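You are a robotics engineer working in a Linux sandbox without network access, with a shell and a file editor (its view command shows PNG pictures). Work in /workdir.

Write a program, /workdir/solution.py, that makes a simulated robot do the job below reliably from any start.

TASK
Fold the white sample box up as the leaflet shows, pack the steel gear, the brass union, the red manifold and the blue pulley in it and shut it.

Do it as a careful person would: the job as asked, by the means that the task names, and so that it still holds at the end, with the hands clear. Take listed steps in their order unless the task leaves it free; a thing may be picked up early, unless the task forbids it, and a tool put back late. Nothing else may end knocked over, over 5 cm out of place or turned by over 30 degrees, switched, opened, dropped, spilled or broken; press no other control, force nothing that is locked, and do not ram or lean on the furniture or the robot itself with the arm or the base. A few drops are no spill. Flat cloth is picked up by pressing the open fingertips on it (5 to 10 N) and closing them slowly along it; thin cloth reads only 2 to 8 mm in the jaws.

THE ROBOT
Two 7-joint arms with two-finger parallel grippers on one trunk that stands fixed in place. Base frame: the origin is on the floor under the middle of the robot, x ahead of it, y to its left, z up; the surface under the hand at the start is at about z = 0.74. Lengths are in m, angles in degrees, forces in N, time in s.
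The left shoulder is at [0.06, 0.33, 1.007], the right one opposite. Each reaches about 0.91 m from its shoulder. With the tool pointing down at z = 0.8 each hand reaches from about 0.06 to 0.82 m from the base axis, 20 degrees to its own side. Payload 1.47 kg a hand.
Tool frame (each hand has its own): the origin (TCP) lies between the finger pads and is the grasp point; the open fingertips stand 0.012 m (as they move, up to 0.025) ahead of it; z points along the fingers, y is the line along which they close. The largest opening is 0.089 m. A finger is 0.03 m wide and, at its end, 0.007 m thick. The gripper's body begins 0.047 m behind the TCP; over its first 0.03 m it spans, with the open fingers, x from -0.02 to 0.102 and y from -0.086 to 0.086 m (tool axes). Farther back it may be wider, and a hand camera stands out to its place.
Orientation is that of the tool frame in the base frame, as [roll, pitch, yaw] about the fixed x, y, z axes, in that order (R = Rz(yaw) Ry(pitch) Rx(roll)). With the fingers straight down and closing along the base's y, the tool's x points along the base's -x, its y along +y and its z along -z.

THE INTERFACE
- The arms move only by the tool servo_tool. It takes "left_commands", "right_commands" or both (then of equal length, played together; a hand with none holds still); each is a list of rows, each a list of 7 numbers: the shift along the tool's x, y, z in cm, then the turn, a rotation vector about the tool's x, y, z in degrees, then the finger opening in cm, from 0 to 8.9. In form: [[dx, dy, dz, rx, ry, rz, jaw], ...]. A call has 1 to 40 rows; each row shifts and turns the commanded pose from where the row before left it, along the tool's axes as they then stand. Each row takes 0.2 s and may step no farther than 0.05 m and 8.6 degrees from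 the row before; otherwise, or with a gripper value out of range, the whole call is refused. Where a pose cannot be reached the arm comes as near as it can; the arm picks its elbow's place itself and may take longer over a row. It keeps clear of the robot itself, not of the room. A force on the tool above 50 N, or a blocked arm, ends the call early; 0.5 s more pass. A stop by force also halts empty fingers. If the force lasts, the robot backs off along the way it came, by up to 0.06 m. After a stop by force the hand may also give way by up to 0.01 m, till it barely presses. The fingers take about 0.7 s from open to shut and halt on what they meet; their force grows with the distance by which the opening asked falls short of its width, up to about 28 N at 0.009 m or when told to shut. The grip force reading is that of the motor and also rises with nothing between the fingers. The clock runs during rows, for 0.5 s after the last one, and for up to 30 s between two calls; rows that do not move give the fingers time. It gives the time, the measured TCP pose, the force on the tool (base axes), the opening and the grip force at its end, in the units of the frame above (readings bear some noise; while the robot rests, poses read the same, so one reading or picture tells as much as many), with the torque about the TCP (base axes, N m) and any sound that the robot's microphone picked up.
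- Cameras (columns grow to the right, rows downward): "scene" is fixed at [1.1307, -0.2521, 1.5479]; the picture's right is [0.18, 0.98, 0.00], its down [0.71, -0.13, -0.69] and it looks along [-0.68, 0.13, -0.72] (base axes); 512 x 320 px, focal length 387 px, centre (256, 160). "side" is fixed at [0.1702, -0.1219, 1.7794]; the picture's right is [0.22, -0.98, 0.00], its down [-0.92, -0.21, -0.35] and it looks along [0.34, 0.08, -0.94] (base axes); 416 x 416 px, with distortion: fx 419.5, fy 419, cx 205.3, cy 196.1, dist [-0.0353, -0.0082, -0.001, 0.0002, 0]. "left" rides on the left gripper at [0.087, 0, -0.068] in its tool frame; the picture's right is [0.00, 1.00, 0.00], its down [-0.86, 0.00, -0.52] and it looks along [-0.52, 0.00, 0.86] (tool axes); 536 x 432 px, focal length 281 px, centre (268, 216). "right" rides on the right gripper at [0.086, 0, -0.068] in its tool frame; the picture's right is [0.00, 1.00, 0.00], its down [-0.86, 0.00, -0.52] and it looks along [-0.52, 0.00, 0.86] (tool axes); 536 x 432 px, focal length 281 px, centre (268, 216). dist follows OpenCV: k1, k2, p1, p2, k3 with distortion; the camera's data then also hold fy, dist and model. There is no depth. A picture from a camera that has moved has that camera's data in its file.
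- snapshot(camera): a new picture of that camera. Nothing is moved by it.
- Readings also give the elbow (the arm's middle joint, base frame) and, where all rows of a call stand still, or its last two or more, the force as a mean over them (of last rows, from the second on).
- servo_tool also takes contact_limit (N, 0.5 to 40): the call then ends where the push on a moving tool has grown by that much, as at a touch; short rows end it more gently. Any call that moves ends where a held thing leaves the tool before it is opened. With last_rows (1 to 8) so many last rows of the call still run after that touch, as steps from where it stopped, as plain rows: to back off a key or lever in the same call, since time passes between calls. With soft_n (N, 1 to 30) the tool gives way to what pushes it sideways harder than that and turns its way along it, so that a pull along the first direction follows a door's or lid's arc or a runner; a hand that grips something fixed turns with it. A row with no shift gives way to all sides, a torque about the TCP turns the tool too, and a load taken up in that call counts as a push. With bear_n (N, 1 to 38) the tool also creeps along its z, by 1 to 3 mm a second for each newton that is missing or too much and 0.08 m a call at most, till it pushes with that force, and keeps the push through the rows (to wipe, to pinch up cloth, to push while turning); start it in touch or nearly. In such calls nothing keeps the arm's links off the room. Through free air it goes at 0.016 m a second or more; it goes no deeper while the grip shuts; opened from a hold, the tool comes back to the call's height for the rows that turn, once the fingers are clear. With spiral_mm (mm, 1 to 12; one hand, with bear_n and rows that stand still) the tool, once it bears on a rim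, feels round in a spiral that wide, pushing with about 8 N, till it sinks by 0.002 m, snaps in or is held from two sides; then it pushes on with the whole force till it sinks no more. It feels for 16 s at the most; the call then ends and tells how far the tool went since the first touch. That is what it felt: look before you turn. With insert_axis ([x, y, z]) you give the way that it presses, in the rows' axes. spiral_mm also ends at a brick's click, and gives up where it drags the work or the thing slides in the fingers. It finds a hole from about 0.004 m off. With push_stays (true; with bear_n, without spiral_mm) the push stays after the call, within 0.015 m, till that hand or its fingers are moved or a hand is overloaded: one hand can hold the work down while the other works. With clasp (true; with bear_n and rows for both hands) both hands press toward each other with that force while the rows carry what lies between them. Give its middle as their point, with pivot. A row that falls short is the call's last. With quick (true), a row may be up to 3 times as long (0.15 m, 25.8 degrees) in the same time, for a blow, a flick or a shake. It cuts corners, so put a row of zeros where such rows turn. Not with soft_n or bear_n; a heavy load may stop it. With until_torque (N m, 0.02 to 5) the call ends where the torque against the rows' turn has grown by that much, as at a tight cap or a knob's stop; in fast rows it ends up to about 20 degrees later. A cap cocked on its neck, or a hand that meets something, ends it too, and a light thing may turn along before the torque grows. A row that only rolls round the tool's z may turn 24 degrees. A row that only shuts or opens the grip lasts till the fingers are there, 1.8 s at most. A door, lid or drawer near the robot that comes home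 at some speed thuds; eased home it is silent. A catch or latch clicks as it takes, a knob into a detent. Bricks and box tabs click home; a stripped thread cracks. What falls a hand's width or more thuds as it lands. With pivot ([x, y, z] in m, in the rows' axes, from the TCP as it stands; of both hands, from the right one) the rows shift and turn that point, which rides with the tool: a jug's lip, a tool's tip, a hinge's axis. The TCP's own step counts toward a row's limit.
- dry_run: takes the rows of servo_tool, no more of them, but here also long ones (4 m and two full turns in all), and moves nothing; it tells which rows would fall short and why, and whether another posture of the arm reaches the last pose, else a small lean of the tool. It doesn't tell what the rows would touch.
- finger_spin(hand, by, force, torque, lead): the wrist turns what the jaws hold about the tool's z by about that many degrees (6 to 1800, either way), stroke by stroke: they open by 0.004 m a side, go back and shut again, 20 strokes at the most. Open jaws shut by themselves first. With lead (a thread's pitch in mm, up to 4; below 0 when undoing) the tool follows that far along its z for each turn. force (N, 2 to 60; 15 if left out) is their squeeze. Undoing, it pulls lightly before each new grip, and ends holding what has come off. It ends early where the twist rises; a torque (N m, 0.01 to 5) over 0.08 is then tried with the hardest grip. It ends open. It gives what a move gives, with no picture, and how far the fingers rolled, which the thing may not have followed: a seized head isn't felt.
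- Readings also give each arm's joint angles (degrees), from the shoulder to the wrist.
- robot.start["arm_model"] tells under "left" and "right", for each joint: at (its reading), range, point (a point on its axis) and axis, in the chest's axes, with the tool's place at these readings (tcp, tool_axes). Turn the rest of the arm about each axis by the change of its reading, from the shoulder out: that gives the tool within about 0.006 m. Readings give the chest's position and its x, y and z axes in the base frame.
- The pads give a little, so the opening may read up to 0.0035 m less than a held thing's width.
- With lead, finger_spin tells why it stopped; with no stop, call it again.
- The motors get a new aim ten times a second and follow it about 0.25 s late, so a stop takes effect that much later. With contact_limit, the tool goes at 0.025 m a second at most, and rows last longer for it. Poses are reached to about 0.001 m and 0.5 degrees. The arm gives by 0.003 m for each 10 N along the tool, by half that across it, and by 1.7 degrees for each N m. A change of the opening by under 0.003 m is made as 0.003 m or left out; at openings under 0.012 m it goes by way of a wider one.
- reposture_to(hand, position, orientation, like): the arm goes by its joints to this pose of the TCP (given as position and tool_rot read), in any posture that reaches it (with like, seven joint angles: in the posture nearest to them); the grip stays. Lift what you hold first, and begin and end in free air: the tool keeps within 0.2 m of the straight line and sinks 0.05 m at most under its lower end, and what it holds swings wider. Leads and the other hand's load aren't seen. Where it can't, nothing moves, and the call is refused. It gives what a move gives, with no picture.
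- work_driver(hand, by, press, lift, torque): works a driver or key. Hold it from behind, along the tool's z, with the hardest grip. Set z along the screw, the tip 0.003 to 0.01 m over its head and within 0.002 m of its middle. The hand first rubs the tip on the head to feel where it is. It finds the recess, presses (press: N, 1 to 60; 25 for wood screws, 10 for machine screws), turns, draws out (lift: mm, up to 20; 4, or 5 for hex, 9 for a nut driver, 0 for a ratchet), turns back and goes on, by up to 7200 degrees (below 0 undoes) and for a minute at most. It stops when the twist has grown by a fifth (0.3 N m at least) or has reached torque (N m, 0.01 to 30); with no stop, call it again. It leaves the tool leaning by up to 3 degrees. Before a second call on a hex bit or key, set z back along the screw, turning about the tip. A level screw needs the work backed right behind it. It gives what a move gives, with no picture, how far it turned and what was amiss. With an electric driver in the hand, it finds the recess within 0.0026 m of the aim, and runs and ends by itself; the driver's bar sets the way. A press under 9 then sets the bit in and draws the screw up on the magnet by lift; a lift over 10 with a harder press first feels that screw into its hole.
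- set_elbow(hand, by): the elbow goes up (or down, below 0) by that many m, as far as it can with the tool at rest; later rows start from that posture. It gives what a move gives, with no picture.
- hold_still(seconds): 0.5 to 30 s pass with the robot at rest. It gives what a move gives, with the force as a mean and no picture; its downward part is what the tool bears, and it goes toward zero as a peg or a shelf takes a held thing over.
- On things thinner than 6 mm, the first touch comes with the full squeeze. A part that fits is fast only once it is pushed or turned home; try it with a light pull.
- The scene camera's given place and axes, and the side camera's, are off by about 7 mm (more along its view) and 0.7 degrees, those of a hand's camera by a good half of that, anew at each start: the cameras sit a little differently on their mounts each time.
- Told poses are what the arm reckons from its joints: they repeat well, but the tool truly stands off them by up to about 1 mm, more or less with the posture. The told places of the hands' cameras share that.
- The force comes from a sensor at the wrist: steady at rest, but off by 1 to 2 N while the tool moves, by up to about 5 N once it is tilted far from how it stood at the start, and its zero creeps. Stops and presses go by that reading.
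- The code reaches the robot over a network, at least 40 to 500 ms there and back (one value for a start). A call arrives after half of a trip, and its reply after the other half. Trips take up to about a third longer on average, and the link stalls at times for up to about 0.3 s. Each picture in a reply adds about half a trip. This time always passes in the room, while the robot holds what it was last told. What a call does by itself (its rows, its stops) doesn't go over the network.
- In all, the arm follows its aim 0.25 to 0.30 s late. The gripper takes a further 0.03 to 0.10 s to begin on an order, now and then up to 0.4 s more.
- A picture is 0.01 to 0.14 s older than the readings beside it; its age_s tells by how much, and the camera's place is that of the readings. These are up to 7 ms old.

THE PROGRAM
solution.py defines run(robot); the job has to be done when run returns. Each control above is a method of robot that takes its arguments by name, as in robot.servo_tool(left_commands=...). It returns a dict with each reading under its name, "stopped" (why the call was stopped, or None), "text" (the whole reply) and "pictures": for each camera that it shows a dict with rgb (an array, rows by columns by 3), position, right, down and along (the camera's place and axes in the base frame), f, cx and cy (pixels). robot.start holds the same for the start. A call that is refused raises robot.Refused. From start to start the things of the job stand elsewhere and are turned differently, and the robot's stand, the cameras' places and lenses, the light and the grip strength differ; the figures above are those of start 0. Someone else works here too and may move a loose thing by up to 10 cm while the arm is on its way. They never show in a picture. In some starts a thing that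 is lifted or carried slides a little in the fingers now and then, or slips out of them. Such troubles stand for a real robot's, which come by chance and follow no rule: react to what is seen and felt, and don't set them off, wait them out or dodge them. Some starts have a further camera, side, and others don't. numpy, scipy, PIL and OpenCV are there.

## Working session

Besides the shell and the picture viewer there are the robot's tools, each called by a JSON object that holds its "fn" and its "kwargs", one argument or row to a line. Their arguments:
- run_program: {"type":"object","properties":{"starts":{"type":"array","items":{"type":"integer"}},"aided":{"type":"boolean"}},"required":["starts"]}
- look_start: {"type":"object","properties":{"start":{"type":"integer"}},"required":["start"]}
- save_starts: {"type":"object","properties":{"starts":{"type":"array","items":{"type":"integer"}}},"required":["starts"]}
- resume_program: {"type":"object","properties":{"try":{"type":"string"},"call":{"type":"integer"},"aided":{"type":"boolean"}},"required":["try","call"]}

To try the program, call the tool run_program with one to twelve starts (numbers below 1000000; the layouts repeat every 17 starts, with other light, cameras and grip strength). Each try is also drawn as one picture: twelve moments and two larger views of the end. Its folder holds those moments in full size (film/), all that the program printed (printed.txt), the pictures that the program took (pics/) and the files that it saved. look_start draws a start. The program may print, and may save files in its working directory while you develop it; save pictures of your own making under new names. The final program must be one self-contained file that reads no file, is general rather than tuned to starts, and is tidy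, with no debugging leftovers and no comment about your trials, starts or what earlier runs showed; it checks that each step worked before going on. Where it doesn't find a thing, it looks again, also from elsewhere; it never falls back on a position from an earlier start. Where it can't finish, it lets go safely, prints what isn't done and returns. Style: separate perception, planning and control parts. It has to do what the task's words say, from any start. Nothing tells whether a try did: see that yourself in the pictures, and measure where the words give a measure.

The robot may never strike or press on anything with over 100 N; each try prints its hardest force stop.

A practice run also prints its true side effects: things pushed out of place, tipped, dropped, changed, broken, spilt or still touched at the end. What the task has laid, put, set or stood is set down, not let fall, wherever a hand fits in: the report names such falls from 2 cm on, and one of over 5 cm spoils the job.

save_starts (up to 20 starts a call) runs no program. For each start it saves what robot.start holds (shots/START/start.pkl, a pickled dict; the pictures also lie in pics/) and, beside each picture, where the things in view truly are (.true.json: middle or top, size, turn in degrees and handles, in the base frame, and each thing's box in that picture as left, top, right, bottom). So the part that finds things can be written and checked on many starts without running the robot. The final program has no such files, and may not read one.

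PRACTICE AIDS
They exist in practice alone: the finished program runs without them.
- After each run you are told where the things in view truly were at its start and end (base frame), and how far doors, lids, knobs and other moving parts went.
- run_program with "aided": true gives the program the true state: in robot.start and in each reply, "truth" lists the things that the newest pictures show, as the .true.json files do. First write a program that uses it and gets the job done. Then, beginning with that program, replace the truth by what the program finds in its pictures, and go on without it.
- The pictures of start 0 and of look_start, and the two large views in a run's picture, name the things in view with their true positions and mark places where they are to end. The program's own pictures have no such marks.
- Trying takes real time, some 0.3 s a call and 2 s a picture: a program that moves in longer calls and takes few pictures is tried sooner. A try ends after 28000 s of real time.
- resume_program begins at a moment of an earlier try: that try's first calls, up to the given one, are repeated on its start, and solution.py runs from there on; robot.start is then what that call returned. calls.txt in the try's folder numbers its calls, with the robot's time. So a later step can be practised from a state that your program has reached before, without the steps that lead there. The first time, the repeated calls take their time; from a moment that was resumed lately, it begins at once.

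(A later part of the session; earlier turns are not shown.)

{"fn": "run_program", "kwargs": {
  "starts": [17,15,9,2,13,8],
  "aided": true
}}

```text
start 17: the program ran to its end; ended at 913 s after 483 calls; force stops 0; side effects: none; picture: runs/042_start17/film.png
truly, at the start (base frame, m): white sample box middle [0.447, 0.0, 0.741], turned -10.0 degrees; steel gear middle [0.616, -0.354, 0.748], turned -10.0 degrees; white sample box inside top [0.447, 0.002, 0.743], turned -10.0 degrees; brass union middle [0.467, -0.336, 0.751], turned -12.0 degrees; red manifold middle [0.684, -0.426, 0.749], turned 4.0 degrees; blue pulley middle [0.608, -0.245, 0.749], turned -15.0 degrees; white sample box left side middle [0.331, 0.02, 0.741], turned to 0.0 degrees (shut 90.0, open 0.0); white sample box left back ear middle [0.352, 0.14, 0.741], turned to 0.0 degrees (shut 90.0, open 0.0); white sample box back wall middle [0.467, 0.121, 0.741], turned to -0.0 degrees (shut 90.0, open 0.0); white sample box inner wall middle [0.416, -0.177, 0.741], turned to -0.0 degrees (shut 90.0, open 0.0); white sample box left front ear middle [0.311, -0.1, 0.741], turned to -0.0 degrees (shut 90.0, open 0.0); white sample box front wall middle [0.426, -0.12, 0.741], turned to -0.0 degrees (shut 90.0, open 0.0); white sample box right side middle [0.562, -0.02, 0.741], turned to 0.0 degrees (shut 90.0, open 0.0); white sample box wall top middle [0.421, -0.149, 0.741], turned to -0.0 degrees (shut 90.0, open 0.0); white sample box right back ear middle [0.583, 0.1, 0.741], turned to 0.0 degrees (shut 90.0, open 0.0); white sample box left lid wing middle [0.382, 0.258, 0.741], turned to 0.0 degrees (shut 90.0, open 0.0)
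truly, at the end (base frame, m): white sample box middle [0.482, 0.04, 0.741], turned -5.0 degrees; steel gear middle [0.518, 0.069, 0.751], turned -16.0 degrees; white sample box inside top [0.482, 0.042, 0.743], turned -5.0 degrees; brass union middle [0.44, 0.008, 0.754], turned -4.0 degrees; red manifold middle [0.511, 0.002, 0.752], turned -5.0 degrees; blue pulley middle [0.448, 0.076, 0.752], turned -35.0 degrees; white sample box wall top middle [0.474, -0.053, 0.792], turned to 93.6 degrees (shut 90.0, open 0.0); white sample box front wall middle [0.473, -0.056, 0.767], turned to 89.5 degrees (shut 90.0, open 0.0); white sample box inner wall middle [0.474, -0.049, 0.767], turned to 85.6 degrees (shut 90.0, open 0.0); white sample box lid flap middle [0.474, -0.045, 0.765], turned to 85.3 degrees (shut 90.0, open 0.0); white sample box left front ear middle [0.412, -0.048, 0.767], turned to 89.6 degrees (shut 90.0, open 0.0); white sample box right front ear middle [0.536, -0.058, 0.767], turned to 89.6 degrees (shut 90.0, open 0.0); white sample box lid middle [0.482, 0.047, 0.789], turned to 94.4 degrees (shut 90.0, open 0.0); white sample box left lid wing middle [0.396, 0.052, 0.769], turned to 93.1 degrees (shut 90.0, open 0.0); white sample box right lid wing middle [0.567, 0.037, 0.769], turned to 95.0 degrees (shut 90.0, open 0.0); white sample box left side middle [0.39, 0.048, 0.767], turned to 89.6 degrees (shut 90.0, open 0.0)
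truly, parts that move: white sample box left side turns from 90 (shut) to 0 (open) degrees: 0 at the start, 0 to 157.6 on the way, 89.6 at the end; white sample box left back ear turns from 90 (shut) to 0 (open) degrees: 0 at the start, -68.2 to 160.7 on the way, 89.5 at the end; white sample box back wall turns from 90 (shut) to 0 (open) degrees: -0 at the start, -0.1 to 90.5 on the way, 87.7 at the end; white sample box inner wall turns from 90 (shut) to 0 (open) degrees: -0 at the start, -0 to 109.1 on the way, 85.6 at the end; white sample box left front ear turns from 90 (shut) to 0 (open) degrees: -0 at the start, -68.3 to 163.5 on the way, 89.6 at the end; white sample box front wall turns from 90 (shut) to 0 (open) degrees: -0 at the start, -0 to 90.5 on the way, 89.5 at the end; white sample box right side turns from 90 (shut) to 0 (open) degrees: 0 at the start, 0 to 158.6 on the way, 89.6 at the end; white sample box wall top turns from 90 (shut) to 0 (open) degrees: -0 at the start, -0 to 97.6 on the way, 93.6 at the end
folding the far side: the pad slid off the edge of the far side
The box is folded, packed and shut.
t 913 calls 483 real 1448 NS=90 NBE~90 BW~88 IW=86 NFE=90 FW=90 fS~90 WT=94 fBE~90 NW=93 F=85 L=94 fFE=90 fW=95

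start 15: the program ran to its end; ended at 340 s after 218 calls; force stops 0; side effects: none; picture: runs/042_start15/film.png
truly, at the start (base frame, m): white sample box middle [0.417, 0.053, 0.741], turned -24.0 degrees; steel gear middle [0.689, -0.192, 0.748], turned 12.0 degrees; white sample box inside top [0.418, 0.055, 0.743], turned -24.0 degrees; brass union middle [0.354, -0.178, 0.751], turned -15.0 degrees; red manifold middle [0.351, -0.246, 0.749], turned 176.0 degrees; blue pulley middle [0.609, -0.244, 0.749], turned -163.0 degrees; white sample box inner wall middle [0.344, -0.11, 0.741], turned to -0.0 degrees (shut 90.0, open 0.0); white sample box wall top middle [0.355, -0.084, 0.741], turned to -0.0 degrees (shut 90.0, open 0.0); white sample box right side middle [0.524, 0.005, 0.741], turned to 0.0 degrees (shut 90.0, open 0.0); white sample box back wall middle [0.467, 0.165, 0.741], turned to -0.0 degrees (shut 90.0, open 0.0); white sample box front wall middle [0.367, -0.058, 0.741], turned to -0.0 degrees (shut 90.0, open 0.0); white sample box right back ear middle [0.574, 0.116, 0.741], turned to 0.0 degrees (shut 90.0, open 0.0); white sample box right front ear middle [0.474, -0.106, 0.741], turned to -0.0 degrees (shut 90.0, open 0.0); white sample box left side middle [0.31, 0.102, 0.741], turned to 0.0 degrees (shut 90.0, open 0.0); white sample box left back ear middle [0.361, 0.212, 0.741], turned to 0.0 degrees (shut 90.0, open 0.0); white sample box left front ear middle [0.26, -0.01, 0.741], turned to 0.0 degrees (shut 90.0, open 0.0)
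truly, at the end (base frame, m): white sample box middle [0.396, 0.04, 0.742], turned -3.0 degrees; steel gear middle [0.689, -0.192, 0.748], turned 12.0 degrees; white sample box inside top [0.396, 0.042, 0.743], turned -3.0 degrees; brass union middle [0.45, -0.276, 0.751], turned -15.0 degrees; red manifold middle [0.351, -0.246, 0.749], turned 176.0 degrees; blue pulley middle [0.609, -0.244, 0.749], turned -163.0 degrees; white sample box right front ear middle [0.498, -0.081, 0.768], turned to -39.4 degrees (shut 90.0, open 0.0); white sample box wall top middle [0.389, -0.111, 0.742], turned to -0.0 degrees (shut 90.0, open 0.0); white sample box front wall middle [0.39, -0.082, 0.742], turned to 0.0 degrees (shut 90.0, open 0.0); white sample box lid flap middle [0.414, 0.391, 0.742], turned to 0.0 degrees (shut 90.0, open 0.0); white sample box inner wall middle [0.387, -0.14, 0.742], turned to -0.0 degrees (shut 90.0, open 0.0); white sample box right lid wing middle [0.516, 0.277, 0.742], turned to 0.0 degrees (shut 90.0, open 0.0); white sample box right side middle [0.486, 0.035, 0.767], turned to 94.4 degrees (shut 90.0, open 0.0); white sample box lid middle [0.409, 0.279, 0.742], turned to -0.0 degrees (shut 90.0, open 0.0); white sample box left front ear middle [0.273, -0.077, 0.742], turned to 0.0 degrees (shut 90.0, open 0.0); white sample box right back ear middle [0.51, 0.149, 0.768], turned to -39.4 degrees (shut 90.0, open 0.0)
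truly, parts that move: white sample box inner wall turns from 90 (shut) to 0 (open) degrees: -0 at the start, -0 to -0 on the way, -0 at the end; white sample box wall top turns from 90 (shut) to 0 (open) degrees: -0 at the start, -0 to -0 on the way, -0 at the end; white sample box right side turns from 90 (shut) to 0 (open) degrees: 0 at the start, 0 to 158.3 on the way, 94.4 at the end; white sample box back wall turns from 90 (shut) to 0 (open) degrees: -0 at the start, -0 to -0 on the way, 0 at the end; white sample box front wall turns from 90 (shut) to 0 (open) degrees: -0 at the start, -0 to -0 on the way, 0 at the end; white sample box right back ear turns from 90 (shut) to 0 (open) degrees: 0 at the start, -70.2 to 0 on the way, -39.4 at the end; white sample box right front ear turns from 90 (shut) to 0 (open) degrees: -0 at the start, -70.3 to -0 on the way, -39.4 at the end; white sample box left side turns from 90 (shut) to 0 (open) degrees: 0 at the start, 0 to 0 on the way, 0 at the end
folding the near side: the pad slid off the edge of the near side
folding the near side: the pad slid off the edge of the near side
folding the near side: the pad slid off the edge of the near side
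folding the near side: the pad slid off the edge of the near side
Stopped: folding the near side did not work. Not done: folding the sides up, turning the ears in, locking the front wall, creasing the wings and the flap, lifting the lid, packing the parts, shutting the lid.
t 340 calls 218 real 477 fS=94 fBE=-39 fFE=-39

start 9: the program ran to its end; ended at 940 s after 512 calls; force stops 0; side effects: none; picture: runs/042_start9/film.png
truly, at the start (base frame, m): white sample box middle [0.441, 0.005, 0.741], turned -27.0 degrees; steel gear middle [0.3, -0.278, 0.748], turned -75.0 degrees; white sample box inside top [0.441, 0.007, 0.743], turned -27.0 degrees; brass union middle [0.532, -0.279, 0.751], turned 138.0 degrees; red manifold middle [0.376, -0.305, 0.749], turned -67.0 degrees; blue pulley middle [0.361, -0.423, 0.749], turned -14.0 degrees; white sample box back wall middle [0.496, 0.114, 0.741], turned to -0.0 degrees (shut 90.0, open 0.0); white sample box right side middle [0.545, -0.048, 0.741], turned to 0.0 degrees (shut 90.0, open 0.0); white sample box left side middle [0.336, 0.059, 0.741], turned to 0.0 degrees (shut 90.0, open 0.0); white sample box right back ear middle [0.6, 0.061, 0.741], turned to 0.0 degrees (shut 90.0, open 0.0); white sample box front wall middle [0.385, -0.104, 0.741], turned to -0.0 degrees (shut 90.0, open 0.0); white sample box left back ear middle [0.392, 0.167, 0.741], turned to 0.0 degrees (shut 90.0, open 0.0); white sample box wall top middle [0.372, -0.129, 0.741], turned to -0.0 degrees (shut 90.0, open 0.0); white sample box right front ear middle [0.489, -0.157, 0.741], turned to -0.0 degrees (shut 90.0, open 0.0); white sample box left front ear middle [0.281, -0.051, 0.741], turned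 to -0.0 degrees (shut 90.0, open 0.0); white sample box inner wall middle [0.359, -0.155, 0.741], turned to 0.0 degrees (shut 90.0, open 0.0)
truly, at the end (base frame, m): white sample box middle [0.478, 0.048, 0.741], turned -8.0 degrees; steel gear middle [0.518, 0.075, 0.751], turned -98.0 degrees; white sample box inside top [0.478, 0.05, 0.743], turned -8.0 degrees; brass union middle [0.436, 0.019, 0.754], turned 172.0 degrees; red manifold middle [0.506, 0.008, 0.752], turned -8.0 degrees; blue pulley middle [0.446, 0.086, 0.752], turned -7.0 degrees; white sample box wall top middle [0.465, -0.044, 0.792], turned to 91.9 degrees (shut 90.0, open 0.0); white sample box front wall middle [0.464, -0.047, 0.767], turned to 89.4 degrees (shut 90.0, open 0.0); white sample box inner wall middle [0.465, -0.04, 0.767], turned to 87.3 degrees (shut 90.0, open 0.0); white sample box lid flap middle [0.466, -0.036, 0.765], turned to 85.4 degrees (shut 90.0, open 0.0); white sample box left front ear middle [0.403, -0.035, 0.767], turned to 89.6 degrees (shut 90.0, open 0.0); white sample box right front ear middle [0.527, -0.053, 0.767], turned to 89.6 degrees (shut 90.0, open 0.0); white sample box lid middle [0.479, 0.055, 0.789], turned to 94.4 degrees (shut 90.0, open 0.0); white sample box right lid wing middle [0.562, 0.041, 0.769], turned to 97.2 degrees (shut 90.0, open 0.0); white sample box left lid wing middle [0.394, 0.065, 0.769], turned to 95.3 degrees (shut 90.0, open 0.0); white sample box left side middle [0.387, 0.061, 0.767], turned to 89.6 degrees (shut 90.0, open 0.0)
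truly, parts that move: white sample box back wall turns from 90 (shut) to 0 (open) degrees: -0 at the start, -0.1 to 90.5 on the way, 87.7 at the end; white sample box right side turns from 90 (shut) to 0 (open) degrees: 0 at the start, 0 to 158.7 on the way, 89.6 at the end; white sample box left side turns from 90 (shut) to 0 (open) degrees: 0 at the start, 0 to 157.6 on the way, 89.6 at the end; white sample box right back ear turns from 90 (shut) to 0 (open) degrees: 0 at the start, -71.4 to 158.1 on the way, 89.5 at the end; white sample box front wall turns from 90 (shut) to 0 (open) degrees: -0 at the start, -0 to 90.5 on the way, 89.4 at the end; white sample box left back ear turns from 90 (shut) to 0 (open) degrees: 0 at the start, -68 to 161.9 on the way, 89.5 at the end; white sample box wall top turns from 90 (shut) to 0 (open) degrees: -0 at the start, -0.7 to 97.5 on the way, 91.9 at the end; white sample box right front ear turns from 90 (shut) to 0 (open) degrees: -0 at the start, -71.5 to 167.3 on the way, 89.6 at the end
The box is folded, packed and shut.
t 940 calls 512 real 1502 BW~88 fS~90 NS=90 fBE~90 FW=89 NBE~90 WT=92 fFE=90 NFE=90 IW=87 NW=95 L=94 F=85 fW=97

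start 2: the program ran to its end; ended at 467 s after 254 calls; force stops 0; side effects: none; picture: runs/042_start2/film.png
truly, at the start (base frame, m): white sample box middle [0.628, -0.023, 0.741], turned 11.0 degrees; steel gear middle [0.832, -0.216, 0.748], turned 59.0 degrees; white sample box inside top [0.628, -0.021, 0.743], turned 11.0 degrees; brass union middle [0.507, -0.219, 0.751], turned -157.0 degrees; red manifold middle [0.563, -0.315, 0.749], turned -76.0 degrees; blue pulley middle [0.715, -0.303, 0.749], turned -44.0 degrees; white sample box left back ear middle [0.491, 0.075, 0.741], turned to 0.0 degrees (shut 90.0, open 0.0); white sample box left side middle [0.513, -0.045, 0.741], turned to 0.0 degrees (shut 90.0, open 0.0); white sample box left lid wing middle [0.478, 0.196, 0.741], turned to 0.0 degrees (shut 90.0, open 0.0); white sample box back wall middle [0.606, 0.097, 0.741], turned to -0.0 degrees (shut 90.0, open 0.0); white sample box lid middle [0.584, 0.212, 0.741], turned to 0.0 degrees (shut 90.0, open 0.0); white sample box left front ear middle [0.536, -0.165, 0.741], turned to -0.0 degrees (shut 90.0, open 0.0); white sample box right back ear middle [0.721, 0.118, 0.741], turned to 0.0 degrees (shut 90.0, open 0.0); white sample box lid flap middle [0.564, 0.323, 0.741], turned to 0.0 degrees (shut 90.0, open 0.0); white sample box front wall middle [0.651, -0.143, 0.741], turned to -0.0 degrees (shut 90.0, open 0.0); white sample box right lid wing middle [0.689, 0.235, 0.741], turned to 0.0 degrees (shut 90.0, open 0.0)
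truly, at the end (base frame, m): white sample box middle [0.517, 0.0, 0.742], turned -1.0 degrees; steel gear middle [0.832, -0.216, 0.748], turned 59.0 degrees; white sample box inside top [0.517, 0.002, 0.743], turned -1.0 degrees; brass union middle [0.474, -0.376, 0.751], turned -157.0 degrees; red manifold middle [0.563, -0.315, 0.749], turned -76.0 degrees; blue pulley middle [0.715, -0.303, 0.749], turned -44.0 degrees; white sample box right front ear middle [0.58, -0.095, 0.769], turned to 87.0 degrees (shut 90.0, open 0.0); white sample box left front ear middle [0.451, -0.089, 0.769], turned to 96.9 degrees (shut 90.0, open 0.0); white sample box wall top middle [0.515, -0.151, 0.742], turned to 0.2 degrees (shut 90.0, open 0.0); white sample box front wall middle [0.515, -0.122, 0.742], turned to 0.0 degrees (shut 90.0, open 0.0); white sample box lid flap middle [0.52, 0.352, 0.742], turned to 0.0 degrees (shut 90.0, open 0.0); white sample box inner wall middle [0.515, -0.18, 0.742], turned to -0.0 degrees (shut 90.0, open 0.0); white sample box lid middle [0.519, 0.239, 0.741], turned to -0.0 degrees (shut 90.0, open 0.0); white sample box left side middle [0.423, 0.001, 0.767], turned to 85.5 degrees (shut 90.0, open 0.0); white sample box left lid wing middle [0.412, 0.244, 0.742], turned to 0.0 degrees (shut 90.0, open 0.0); white sample box right side middle [0.61, -0.001, 0.767], turned to 85.9 degrees (shut 90.0, open 0.0)
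truly, parts that move: white sample box left back ear turns from 90 (shut) to 0 (open) degrees: 0 at the start, -66.1 to 0.2 on the way, -37.2 at the end; white sample box left side turns from 90 (shut) to 0 (open) degrees: 0 at the start, 0 to 157 on the way, 85.5 at the end; white sample box left lid wing turns from 90 (shut) to 0 (open) degrees: 0 at the start, 0 to 0 on the way, 0 at the end; white sample box back wall turns from 90 (shut) to 0 (open) degrees: -0 at the start, -0 to -0 on the way, -0 at the end; white sample box lid turns from 90 (shut) to 0 (open) degrees: 0 at the start, 0 to 0 on the way, -0 at the end; white sample box left front ear turns from 90 (shut) to 0 (open) degrees: -0 at the start, -66.2 to 167 on the way, 96.9 at the end; white sample box right back ear turns from 90 (shut) to 0 (open) degrees: 0 at the start, -72.2 to 0 on the way, -40.7 at the end; white sample box lid flap turns from 90 (shut) to 0 (open) degrees: 0 at the start, 0 to 0 on the way, 0 at the end
Stopped: turning the front ears in did not work. Not done: turning the ears in, locking the front wall, creasing the wings and the flap, lifting the lid, packing the parts, shutting the lid.
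t 466 calls 254 real 695 NBE~-37 NS=86 NFE=97 fBE~-41 fFE=87 fS=86

start 13: the program ran to its end; ended at 1075 s after 546 calls; force stops 0; side effects: none; picture: runs/042_start13/film.png
truly, at the start (base frame, m): white sample box middle [0.518, 0.129, 0.741], turned 15.0 degrees; steel gear middle [0.532, -0.147, 0.748], turned 149.0 degrees; white sample box inside top [0.518, 0.131, 0.743], turned 15.0 degrees; brass union middle [0.486, -0.221, 0.751], turned -26.0 degrees; red manifold middle [0.803, -0.149, 0.749], turned 103.0 degrees; blue pulley middle [0.527, -0.361, 0.749], turned -170.0 degrees; white sample box back wall middle [0.487, 0.247, 0.741], turned to 0.0 degrees (shut 90.0, open 0.0); white sample box left side middle [0.405, 0.099, 0.741], turned to 0.0 degrees (shut 90.0, open 0.0); white sample box right side middle [0.632, 0.159, 0.741], turned to 0.0 degrees (shut 90.0, open 0.0); white sample box left back ear middle [0.374, 0.216, 0.741], turned to 0.0 degrees (shut 90.0, open 0.0); white sample box front wall middle [0.55, 0.011, 0.741], turned to -0.0 degrees (shut 90.0, open 0.0); white sample box right back ear middle [0.6, 0.277, 0.741], turned to 0.0 degrees (shut 90.0, open 0.0); white sample box wall top middle [0.558, -0.017, 0.741], turned to 0.0 degrees (shut 90.0, open 0.0); white sample box left front ear middle [0.437, -0.02, 0.741], turned to -0.0 degrees (shut 90.0, open 0.0); white sample box right front ear middle [0.663, 0.041, 0.741], turned to 0.0 degrees (shut 90.0, open 0.0); white sample box inner wall middle [0.565, -0.044, 0.741], turned to 0.0 degrees (shut 90.0, open 0.0)
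truly, at the end (base frame, m): white sample box middle [0.486, 0.065, 0.741], turned 1.0 degrees; steel gear middle [0.52, 0.098, 0.751], turned 136.0 degrees; white sample box inside top [0.486, 0.067, 0.743], turned 1.0 degrees; red manifold middle [0.521, 0.029, 0.752], turned -179.0 degrees; blue pulley middle [0.451, 0.098, 0.752], turned -169.0 degrees; white sample box wall top middle [0.487, -0.029, 0.793], turned to 89.0 degrees (shut 90.0, open 0.0); white sample box front wall middle [0.487, -0.032, 0.767], turned to 89.4 degrees (shut 90.0, open 0.0); white sample box inner wall middle [0.487, -0.025, 0.768], turned to 90.2 degrees (shut 90.0, open 0.0); white sample box lid flap middle [0.487, -0.02, 0.765], turned to 85.4 degrees (shut 90.0, open 0.0); white sample box right front ear middle [0.55, -0.028, 0.767], turned to 89.6 degrees (shut 90.0, open 0.0); white sample box left front ear middle [0.425, -0.029, 0.767], turned to 89.6 degrees (shut 90.0, open 0.0); white sample box lid middle [0.486, 0.072, 0.789], turned to 94.4 degrees (shut 90.0, open 0.0); white sample box left lid wing middle [0.4, 0.068, 0.769], turned to 92.6 degrees (shut 90.0, open 0.0); white sample box right side middle [0.578, 0.066, 0.767], turned to 89.6 degrees (shut 90.0, open 0.0); white sample box left side middle [0.395, 0.064, 0.767], turned to 89.6 degrees (shut 90.0, open 0.0); white sample box back wall middle [0.485, 0.163, 0.767], turned to 87.7 degrees (shut 90.0, open 0.0)
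truly, parts that move: white sample box back wall turns from 90 (shut) to 0 (open) degrees: 0 at the start, -0.1 to 90.5 on the way, 87.7 at the end; white sample box left side turns from 90 (shut) to 0 (open) degrees: 0 at the start, 0 to 157.6 on the way, 89.6 at the end; white sample box right side turns from 90 (shut) to 0 (open) degrees: 0 at the start, 0 to 158.3 on the way, 89.6 at the end; white sample box left back ear turns from 90 (shut) to 0 (open) degrees: 0 at the start, -68.1 to 160 on the way, 89.5 at the end; white sample box front wall turns from 90 (shut) to 0 (open) degrees: -0 at the start, -0 to 90.5 on the way, 89.4 at the end; white sample box right back ear turns from 90 (shut) to 0 (open) degrees: 0 at the start, -70.4 to 158 on the way, 89.5 at the end; white sample box wall top turns from 90 (shut) to 0 (open) degrees: 0 at the start, 0 to 97.8 on the way, 89 at the end; white sample box left front ear turns from 90 (shut) to 0 (open) degrees: -0 at the start, -68.1 to 165.1 on the way, 89.6 at the end
The box is folded, packed and shut.
t 1074 calls 546 real 1629 BW~88 NS~90 fS=90 NBE~90 FW=89 fBE~90 WT=89 NFE=90 fFE=90 IW=90 L=94 fW=95 NW=93 F=85

start 8: the program ran to its end; ended at 553 s after 317 calls; force stops 3, the hardest at 61 N; side effects: none; picture: runs/042_start8/film.png
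truly, at the start (base frame, m): white sample box middle [0.469, 0.109, 0.741], turned -6.0 degrees; steel gear middle [0.403, -0.376, 0.748], turned -107.0 degrees; white sample box inside top [0.469, 0.11, 0.743], turned -6.0 degrees; brass union middle [0.388, -0.163, 0.751], turned -96.0 degrees; red manifold middle [0.565, -0.138, 0.749], turned 96.0 degrees; blue pulley middle [0.338, -0.272, 0.749], turned -23.0 degrees; white sample box left side middle [0.352, 0.12, 0.741], turned to 0.0 degrees (shut 90.0, open 0.0); white sample box left front ear middle [0.34, -0.001, 0.741], turned to -0.0 degrees (shut 90.0, open 0.0); white sample box front wall middle [0.457, -0.013, 0.741], turned to -0.0 degrees (shut 90.0, open 0.0); white sample box wall top middle [0.454, -0.042, 0.741], turned to -0.0 degrees (shut 90.0, open 0.0); white sample box inner wall middle [0.451, -0.07, 0.741], turned to 0.0 degrees (shut 90.0, open 0.0); white sample box left back ear middle [0.365, 0.242, 0.741], turned to 0.0 degrees (shut 90.0, open 0.0); white sample box back wall middle [0.481, 0.23, 0.741], turned to -0.0 degrees (shut 90.0, open 0.0); white sample box right side middle [0.586, 0.097, 0.741], turned to 0.0 degrees (shut 90.0, open 0.0); white sample box right front ear middle [0.573, -0.025, 0.741], turned to -0.0 degrees (shut 90.0, open 0.0); white sample box right back ear middle [0.598, 0.218, 0.741], turned to 0.0 degrees (shut 90.0, open 0.0)
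truly, at the end (base frame, m): white sample box middle [0.425, 0.08, 0.742], turned -1.0 degrees; steel gear middle [0.403, -0.376, 0.748], turned -107.0 degrees; white sample box inside top [0.425, 0.081, 0.743], turned -1.0 degrees; brass union middle [0.45, -0.225, 0.751], turned -96.0 degrees; red manifold middle [0.565, -0.138, 0.749], turned 96.0 degrees; blue pulley middle [0.338, -0.272, 0.749], turned -23.0 degrees; white sample box inner wall middle [0.423, -0.028, 0.798], turned to 47.8 degrees (shut 90.0, open 0.0); white sample box wall top middle [0.422, -0.051, 0.782], turned to 55.5 degrees (shut 90.0, open 0.0); white sample box front wall middle [0.423, -0.034, 0.76], turned to 47.0 degrees (shut 90.0, open 0.0); white sample box left front ear middle [0.361, -0.013, 0.767], turned to 87.9 degrees (shut 90.0, open 0.0); white sample box right front ear middle [0.485, -0.016, 0.767], turned to 87.6 degrees (shut 90.0, open 0.0); white sample box lid flap middle [0.432, 0.431, 0.742], turned to 0.0 degrees (shut 90.0, open 0.0); white sample box lid middle [0.429, 0.319, 0.741], turned to -0.0 degrees (shut 90.0, open 0.0); white sample box left side middle [0.334, 0.081, 0.767], turned to 90.5 degrees (shut 90.0, open 0.0); white sample box right side middle [0.516, 0.078, 0.767], turned to 90.7 degrees (shut 90.0, open 0.0); white sample box left lid wing middle [0.322, 0.324, 0.742], turned to 0.0 degrees (shut 90.0, open 0.0)
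truly, parts that move: white sample box left side turns from 90 (shut) to 0 (open) degrees: 0 at the start, 0 to 157.6 on the way, 90.5 at the end; white sample box left front ear turns from 90 (shut) to 0 (open) degrees: -0 at the start, -68.1 to 167 on the way, 87.9 at the end; white sample box front wall turns from 90 (shut) to 0 (open) degrees: -0 at the start, -0 to 90.5 on the way, 47 at the end; white sample box wall top turns from 90 (shut) to 0 (open) degrees: -0 at the start, -0 to 97.6 on the way, 55.5 at the end; white sample box inner wall turns from 90 (shut) to 0 (open) degrees: 0 at the start, 0 to 92.7 on the way, 47.8 at the end; white sample box left back ear turns from 90 (shut) to 0 (open) degrees: 0 at the start, -68 to 159.8 on the way, 86.2 at the end; white sample box back wall turns from 90 (shut) to 0 (open) degrees: -0 at the start, -0 to -0 on the way, -0 at the end; white sample box right side turns from 90 (shut) to 0 (open) degrees: 0 at the start, 0 to 158.6 on the way, 90.7 at the end
locking the front wall: stopped in row 3 (right hand): the force on the tool passed its limit at 55 N (the readings are from after the stop); the commanded pose is now the measured one
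locking the front wall: stopped in row 3 (right hand): the force on the tool passed its limit at 61 N (the readings are from after the stop); the commanded pose is now the measured one
locking the front wall: stopped in row 3 (right hand): the force on the tool passed its limit at 55 N (the readings are from after the stop); the commanded pose is now the measured one
Stopped: locking the front wall did not work. Not done: locking the front wall, creasing the wings and the flap, lifting the lid, packing the parts, shutting the lid.
t 552 calls 317 real 812 NS=90 NFE=88 FW=47 WT=56 IW=48 NBE~86 fS=91 fFE=88 fBE~82
```

```bash
cd /workdir; grep -E '^## (spot|look)' runs/042_start15/log.txt | cut -c1-120 | head -8; grep "pry" runs/042_start15/log.txt | sed -n 14,34p | sed -E 's/STOP stopped in row [0-9]+ \((left|right) hand\): the force on the tool changed.*/TOUCH/; s/ fS.*-39//' | cut -c1-150; echo; grep "pry" runs/042_start17/log.txt | head -22 | sed -E 's/STOP stopped in row [0-9]+ \((left|right) hand\): the force on the tool changed.*/TOUCH/' | cut -c1-130
```

```text
## look 416 52 -24.2 err -0.6 -0.7 -0.2 
## spot [0.4  0.04 0.74] 0 edge 0.256 {'right': np.float32(-0.464), 'left': np.float32(0.76000005)}
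## look 416 53 -24.2 err -0.6 -0.1 -0.2 
## look 405 43 -9.9 err -1.0 -0.1 0.1 
## look 402 40 -5.4 err -1.0 -0.7 -0.4 
## look 401 40 -3.6 err -0.9 -0.7 0.4 
## look 400 40 -2.0 err -0.8 -0.9 0.0 
## look 401 38 -3.0 err -0.5 -0.7 0.0 fS 95/94 fBE -39/~-39 fFE -40/-39
138 232 pry<crease  |r [-126.5 20.5 2.6] F[-17.4 -5.4 8.1] w53 o224 s41 | 402 38 -3.0 
139 233 pry<crease  |r [-126.8 20.3 2.9] F[-17.0 -0.7 -4.0] w53 o225 s40 | 402 38 -3.0 
140 234 pry<crease  |r [-112.4 19.8 13.7] F[0.3 0.0 0.2] w50 o219 s39 | 402 38 -3.0 
141 236 pry<crease  |r [-122.1 19.9 68.2] F[0.1 0.0 0.2] w50 o169 s30 | 402 38 -3.0 
160 262 pry<crease  |r [-126.8 19.8 11.4] F[0.1 -0.3 -0.2] w50 o220 s38 | 401 38 -3.0 
161 264 touch<pry  |r [-126.4 20.1 3.8] F[0.3 -0.6 1.4] w50 o224 s38 | 401 38 -3.0 TOUCH
162 266 pry<crease  |r [-126.1 21.4 0.6] F[-17.0 -2.6 5.1] w54 o227 s41 | 401 38 -3.0 
163 267 pry<crease  |r [-126.4 21.2 0.8] F[-15.9 2.6 -9.2] w53 o228 s40 | 401 38 -3.0 
164 268 pry<crease  |r [-112.1 20.6 12.2] F[0.4 0.1 0.2] w50 o221 s40 | 401 38 -3.0 
165 270 pry<crease  |r [-122.6 21.3 68.2] F[0.6 0.4 0.3] w50 o172 s31 | 401 38 -3.0 
182 292 pry<crease  |r [-128.3 19.4 10.9] F[0.4 -0.1 0.1] w50 o226 s42 | 400 39 -3.0 
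183 293 touch<pry  |r [-128.0 19.7 -0.3] F[0.2 0.0 0.0] w50 o235 s43 | 400 39 -3.0 
184 294 pry<crease  |r [-125.2 21.2 2.3] F[-14.4 -1.8 2.6] w52 o233 s44 | 400 39 -3.0 
185 296 pry<crease  |r [-123.8 21.4 2.4] F[-16.4 -2.3 1.9] w53 o233 s44 | 399 39 -3.0 
186 297 pry<crease  |r [-124.2 21.2 2.5] F[-15.6 4.0 -11.3] w52 o234 s44 | 399 39 -3.0 
187 298 pry<crease  |r [-109.6 19.8 14.8] F[0.2 0.0 0.0] w50 o226 s43 | 399 39 -3.0 
188 300 pry<crease  |r [-120.6 20.8 67.7] F[0.1 0.2 0.3] w50 o181 s36 | 399 39 -3.0 
207 324 pry<crease  |r [-129.0 19.2 11.2] F[0.1 0.0 0.0] w50 o224 s40 | 399 39 -3.0 
208 325 touch<pry  |r [-129.5 19.4 -0.1] F[0.0 0.0 -0.2] w50 o233 s42 | 399 39 -3.0 
209 327 pry<crease  |r [-124.7 20.3 0.9] F[-12.7 -2.9 3.5] w52 o231 s43 | 399 39 -3.0 
210 329 pry<crease  |r [-124.3 20.4 1.0] F[-16.3 -2.1 0.5] w53 o232 s43 | 399 39 -3.0 

43 88 pry<crease  |r [127.4 19.6 11.9] F[0.4 -0.4 0.7] w50 o234 s41 | 466 35 -3.0  
44 89 touch<pry  |r [127.2 20.0 4.3] F[0.3 -0.3 1.2] w50 o235 s41 | 466 35 -3.0  TOUCH
45 91 pry<crease  |r [117.2 19.6 4.3] F[5.4 1.1 1.6] w51 o231 s40 | 466 35 -3.0  
46 92 pry<crease  |r [115.9 19.1 6.2] F[13.6 3.5 0.4] w52 o229 s40 | 466 35 -3.0 fS=3 
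47 93 pry<crease  |r [109.8 22.1 6.7] F[3.2 -1.1 6.0] w50 o229 s39 | 463 35 -4.0 fBE=1 fFE=1 
48 95 pry<crease  |r [102.7 22.3 6.6] F[3.6 0.2 6.0] w50 o228 s39 | 463 35 -4.0 fBE=1 fFE=1 
49 96 pry<crease  |r [95.6 22.0 6.6] F[3.4 -0.5 5.8] w50 o227 s38 | 463 35 -4.0 fBE=1 fFE=1 
50 98 pry<crease  |r [90.9 21.3 8.2] F[0.1 0.0 0.5] w50 o227 s38 | 464 35 -4.0 fBE=1 fFE=1 
51 99 pry<crease  |r [100.4 21.1 67.3] F[-0.3 -0.3 -0.2] w50 o225 s40 | 464 35 -4.0 fBE=1 fFE=1 
68 123 pry<crease  |r [126.4 18.4 11.1] F[0.0 -0.5 0.3] w50 o235 s42 | 464 35 -4.0 fBE=1 fFE=1 
69 124 touch<pry  |r [125.8 18.3 4.7] F[0.2 0.0 1.0] w50 o235 s42 | 464 35 -4.0 fBE=1 fFE=1 TOUCH
70 126 pry<crease  |r [116.8 20.4 4.3] F[5.8 1.4 2.0] w51 o234 s41 | 464 35 -4.0 fBE=1 fFE=1 
71 127 pry<crease  |r [116.3 19.8 5.3] F[13.6 3.1 0.2] w52 o232 s40 | 463 35 -4.0 fS=1 fBE=1 fFE=1 
72 128 pry<crease  |r [115.7 20.0 6.0] F[15.7 3.0 0.3] w52 o232 s40 | 463 34 -4.0 fS=2 fBE=1 fFE=1 
73 130 pry<crease  |r [115.3 21.7 10.6] F[15.6 3.2 0.2] w52 o231 s40 | 462 34 -5.0 fS=7 fBE=1 fFE=1 
74 131 pry<crease  |r [113.5 20.8 17.4] F[15.8 2.4 0.2] w52 o230 s40 | 462 34 -5.0 fS=15 fBE=1 fFE=1 
75 133 pry<crease  |r [109.2 20.8 27.9] F[15.5 1.1 3.0] w53 o228 s40 | 462 34 -5.0 fS=28 fBE=1 fFE=1 
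76 134 pry<crease  |r [103.7 20.6 35.7] F[15.4 0.3 6.2] w53 o227 s39 | 462 34 -5.0 fS=39 fBE=1 fFE=1 
77 135 pry<crease  |r [98.1 20.4 41.8] F[14.8 -0.8 9.0] w53 o225 s39 | 462 34 -5.0 fS=48 fBE=1 fFE=1 
78 137 pry<crease  |r [108.3 20.6 68.0] F[0.5 0.1 0.7] w50 o228 s41 | 462 34 -5.0 fS=20 fBE=1 fFE=1 
104 187 pry<crease  |r [-127.9 19.9 10.6] F[0.2 -0.9 0.4] w50 o263 s11 | 462 34 -5.0 fS=95 fBE=-40 fFE=-40 
105 188 touch<pry  |r [-128.0 19.6 4.8] F[0.2 -0.5 1.3] w50 o267 s11 | 462 34 -5.0 fS=95 fBE=-40 fFE=-40 TOUCH
```

```bash
cd /workdir && grep -E '^## look|agreement' runs/042_start2/log.txt | cut -c1-160 | tail -14; echo; grep -E "front|tabs|^## look" runs/042_start8/log.txt | sed -n 8,44p | sed -E 's/STOP stopped in row [0-9]+ \((left|right) hand\): the force on the tool changed.*/TOUCH/; s/ (NS|fS|NBE|fBE)[=~][0-9]+//g; s/ o[0-9]+ s[2-9][0-9]//' | cut -c1-170
```

```text
   agreement 0.94
## look 511 1 -0.0 err 0.3 -0.9 -0.0 fS 95/95 fBE -40/~-41 fFE -41/-41 NS 91/94 NBE -35/~-37 NFE -37/-37
   agreement 0.89
   agreement 0.92
## look 512 1 -0.4 err -0.0 -0.6 -0.4 fS 86/86 fBE -39/~-41 fFE 85/87 NS 84/86 NBE -35/~-37 NFE -28/87
   agreement 0.80
   agreement 0.90
## look 513 1 -0.5 err 0.2 -0.5 0.5 fS 86/86 fBE -40/~-41 fFE 85/87 NS 84/86 NBE -35/~-37 NFE -42/92
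   agreement 0.70
   agreement 0.91
## look 515 0 -0.5 err -0.0 -1.0 0.5 fS 86/86 fBE -40/~-41 fFE 85/87 NS 83/86 NBE -35/~-37 NFE -34/95
   agreement 0.72
   agreement 0.91
## look 517 -1 -0.5 err -0.1 -0.6 0.5 fS 86/86 fBE -39/~-41 fFE 85/87 NS 83/86 NBE -35/~-37 NFE -38/97

## look 416 82 -1.0 err 0.4 -0.1 -0.0 fS 88/88 fBE 81/~82 fFE 85/86 NS 87/87 NBE 82/~86 NFE 84/88
183 341 hold<lock_front  |l [0.3 49.7 16.3] F[-0.2 0.3 -0.1] w0 | 416 82 -1.0 NFE=88 WT=1 fFE=86 
190 350 pry<lift_front  |r [-2.6 -186.2 11.7] F[0.0 -0.4 0.9] w50 | 418 81 -1.0 NFE=88 WT=1 fFE=86 
192 353 pry<lift_front  |r [-1.2 -176.9 4.0] F[-0.9 -8.3 7.1] w51 | 418 81 -1.0 NFE=88 fFE=86 
193 354 pry<lift_front  |r [-0.8 -176.0 4.0] F[0.6 -14.3 4.1] w53 | 418 81 -1.0 NFE=88 fFE=86 
194 356 pry<lift_front  |r [-1.0 -175.7 9.2] F[1.2 -14.1 1.2] w52 | 418 81 -1.0 NFE=88 FW=1 WT=2 IW=2 fFE=86 
195 357 pry<lift_front  |r [-1.2 -175.0 17.7] F[1.3 -13.8 2.1] w52 | 418 82 -1.0 NFE=88 FW=1 WT=7 IW=7 fFE=86 
196 358 pry<lift_front  |r [-1.4 -170.6 27.6] F[-0.7 -15.0 4.1] w53 | 418 82 -1.0 NFE=88 WT=14 IW=14 fFE=86 
197 360 pry<lift_front  |r [-1.2 -163.0 38.8] F[-1.3 -13.7 7.4] w53 | 418 82 -1.0 NFE=88 WT=16 IW=27 fFE=86 
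198 361 pry<lift_front  |r [-1.2 -154.2 45.6] F[-3.1 -9.7 8.1] w52 | 418 82 -1.0 NFE=88 WT=16 IW=42 fFE=86 
199 362 pry<lift_front  |r [-1.7 -164.2 67.3] F[0.0 -0.6 0.7] w50 | 418 82 -1.0 NFE=88 WT=2 IW=17 fFE=86 
200 364 lift_front<lock_front  |r [-1.4 -189.6 12.1] F[0.3 -1.4 0.6] w50 | 418 82 -1.0 NFE=88 WT=2 IW=17 fFE=86 
201 370 lift_front<lock_front  |r [-1.2 -82.6 92.9] F[1.0 -2.3 1.4] w50 | 418 82 -1.0 NFE=88 FW=64 WT=13 IW=33 fFE=87 
202 372 lift_front<lock_front  |r [-1.4 -138.2 113.0] F[0.0 -0.5 0.7] w50 | 418 82 -1.0 NFE=88 FW=29 WT=4 IW=18 fFE=86 
203 374 roll_front<lock_front  |r [-0.9 -204.8 44.0] F[0.2 -0.6 0.4] w0 | 418 82 -1.0 NFE=88 FW=29 WT=4 IW=18 fFE=86 
204 377 roll_front<lock_front  |r [-0.9 -147.4 76.2] F[0.0 -1.3 0.1] w0 | 418 82 -1.0 NFE=88 FW=55 WT=7 IW=24 fFE=86 
205 382 roll_front<lock_front  |r [-0.2 -67.2 58.6] F[-0.6 -2.9 5.6] w0 | 418 81 -1.0 NFE=91 FW=90 WT=48 IW=41 fFE=90 
206 384 tuck_front<lock_front  |r [-0.1 -80.6 62.5] F[-0.3 0.5 3.5] w49 | 418 81 -1.0 NFE=90 FW=89 WT=47 IW=38 fFE=90 
207 385 tuck_front<lock_front  |r [-0.3 -77.1 52.2] F[-0.2 -0.7 3.9] w49 | 418 81 -1.0 NFE=90 FW=90 WT=57 IW=40 fFE=90 
208 387 tuck_front<lock_front  |r [0.2 -75.6 43.6] F[-0.6 -0.9 4.2] w44 | 418 81 -1.0 NFE=90 FW=90 WT=69 IW=40 fFE=90 
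209 389 tuck_front<lock_front  |r [-0.3 -75.8 31.7] F[-0.3 -0.8 3.8] w44 | 418 81 -1.0 NFE=90 FW=90 WT=83 IW=39 fFE=90 
210 390 tuck_front<lock_front  |r [0.3 -76.2 23.5] F[-0.1 -2.3 4.8] w42 | 418 81 -1.0 NFE=90 FW=90 WT=92 IW=38 fFE=90 
211 391 tuck_front<lock_front  |r [0.5 -80.0 18.4] F[0.3 -2.8 6.8] w34 | 418 81 -1.0 NFE=90 FW=90 WT=98 IW=45 fFE=90 
212 393 tuck_front<lock_front  |r [0.4 -84.0 14.2] F[1.7 0.1 -0.2] w27 | 418 81 -1.0 NFE=90 FW=90 WT=98 IW=56 fFE=90 STOP stopped in row 3 (right hand): the held thing le
213 394 tuck_front<lock_front  |r [0.3 -84.0 14.2] F[1.1 -1.3 5.4] w27 | 418 81 -1.0 NFE=90 FW=90 WT=98 IW=56 fFE=90 
214 395 tuck_front<lock_front  |r [-1.0 -86.2 15.3] F[2.3 -1.0 -2.8] w23 | 418 81 -1.0 NFE=90 FW=89 WT=97 IW=62 fFE=90 
215 397 tuck_front<lock_front  |r [-1.5 -87.2 15.4] F[2.6 0.9 -4.0] w22 | 418 81 -1.0 NFE=90 FW=89 WT=94 IW=66 fFE=90 
216 398 tuck_front<lock_front  |r [-1.5 -88.2 15.7] F[2.2 2.9 -2.1] w20 | 418 81 -1.0 NFE=90 FW=89 WT=87 IW=76 fFE=90 
217 400 tuck_front<lock_front  |r [-1.5 -89.9 16.1] F[1.4 3.4 0.4] w18 | 418 81 -1.0 NFE=90 FW=89 WT=79 IW=89 fFE=90 
218 401 tuck_front<lock_front  |r [-1.5 -90.5 16.1] F[1.0 2.6 0.4] w16 | 418 81 -1.0 NFE=90 FW=89 WT=77 IW=93 fFE=90 
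219 402 tuck_front<lock_front  |r [-1.4 -91.9 15.9] F[0.7 0.6 2.1] w41 | 418 81 -1.0 NFE=90 FW=88 WT=78 IW=76 fFE=90 
220 404 tuck_front<lock_front  |r [-2.4 -93.1 94.7] F[0.0 -0.6 -0.1] w40 | 418 81 -1.0 NFE=88 FW=52 WT=56 IW=48 fFE=87 
221 405 press_tabs<lock_front  |r [-1.5 -86.8 62.1] F[0.3 -0.2 0.9] w0 | 418 81 -1.0 NFE=88 FW=52 WT=60 IW=52 fFE=87 
222 406 touch<press_tabs  |r [-2.3 -86.5 55.4] F[-1.1 -0.6 2.5] w0 | 418 81 -1.0 NFE=88 FW=51 WT=64 IW=56 fFE=88 TOUCH
223 407 bear<press_tabs  |r [-1.7 -86.4 55.2] F[-0.1 -0.5 3.4] w0 | 418 81 -1.0 NFE=88 FW=51 WT=64 IW=56 fFE=88 
224 408 bear<press_tabs  |r [-1.8 -85.4 54.7] F[-2.8 -2.2 12.2] w0 | 418 80 -1.0 NFE=89 FW=52 WT=64 IW=57 fFE=88 
225 409 bear<press_tabs  |r [-1.8 -85.0 54.3] F[-4.2 -3.0 19.4] w0 | 418 80 -1.0 NFE=92 FW=52 WT=60 IW=61 fFE=91 
```

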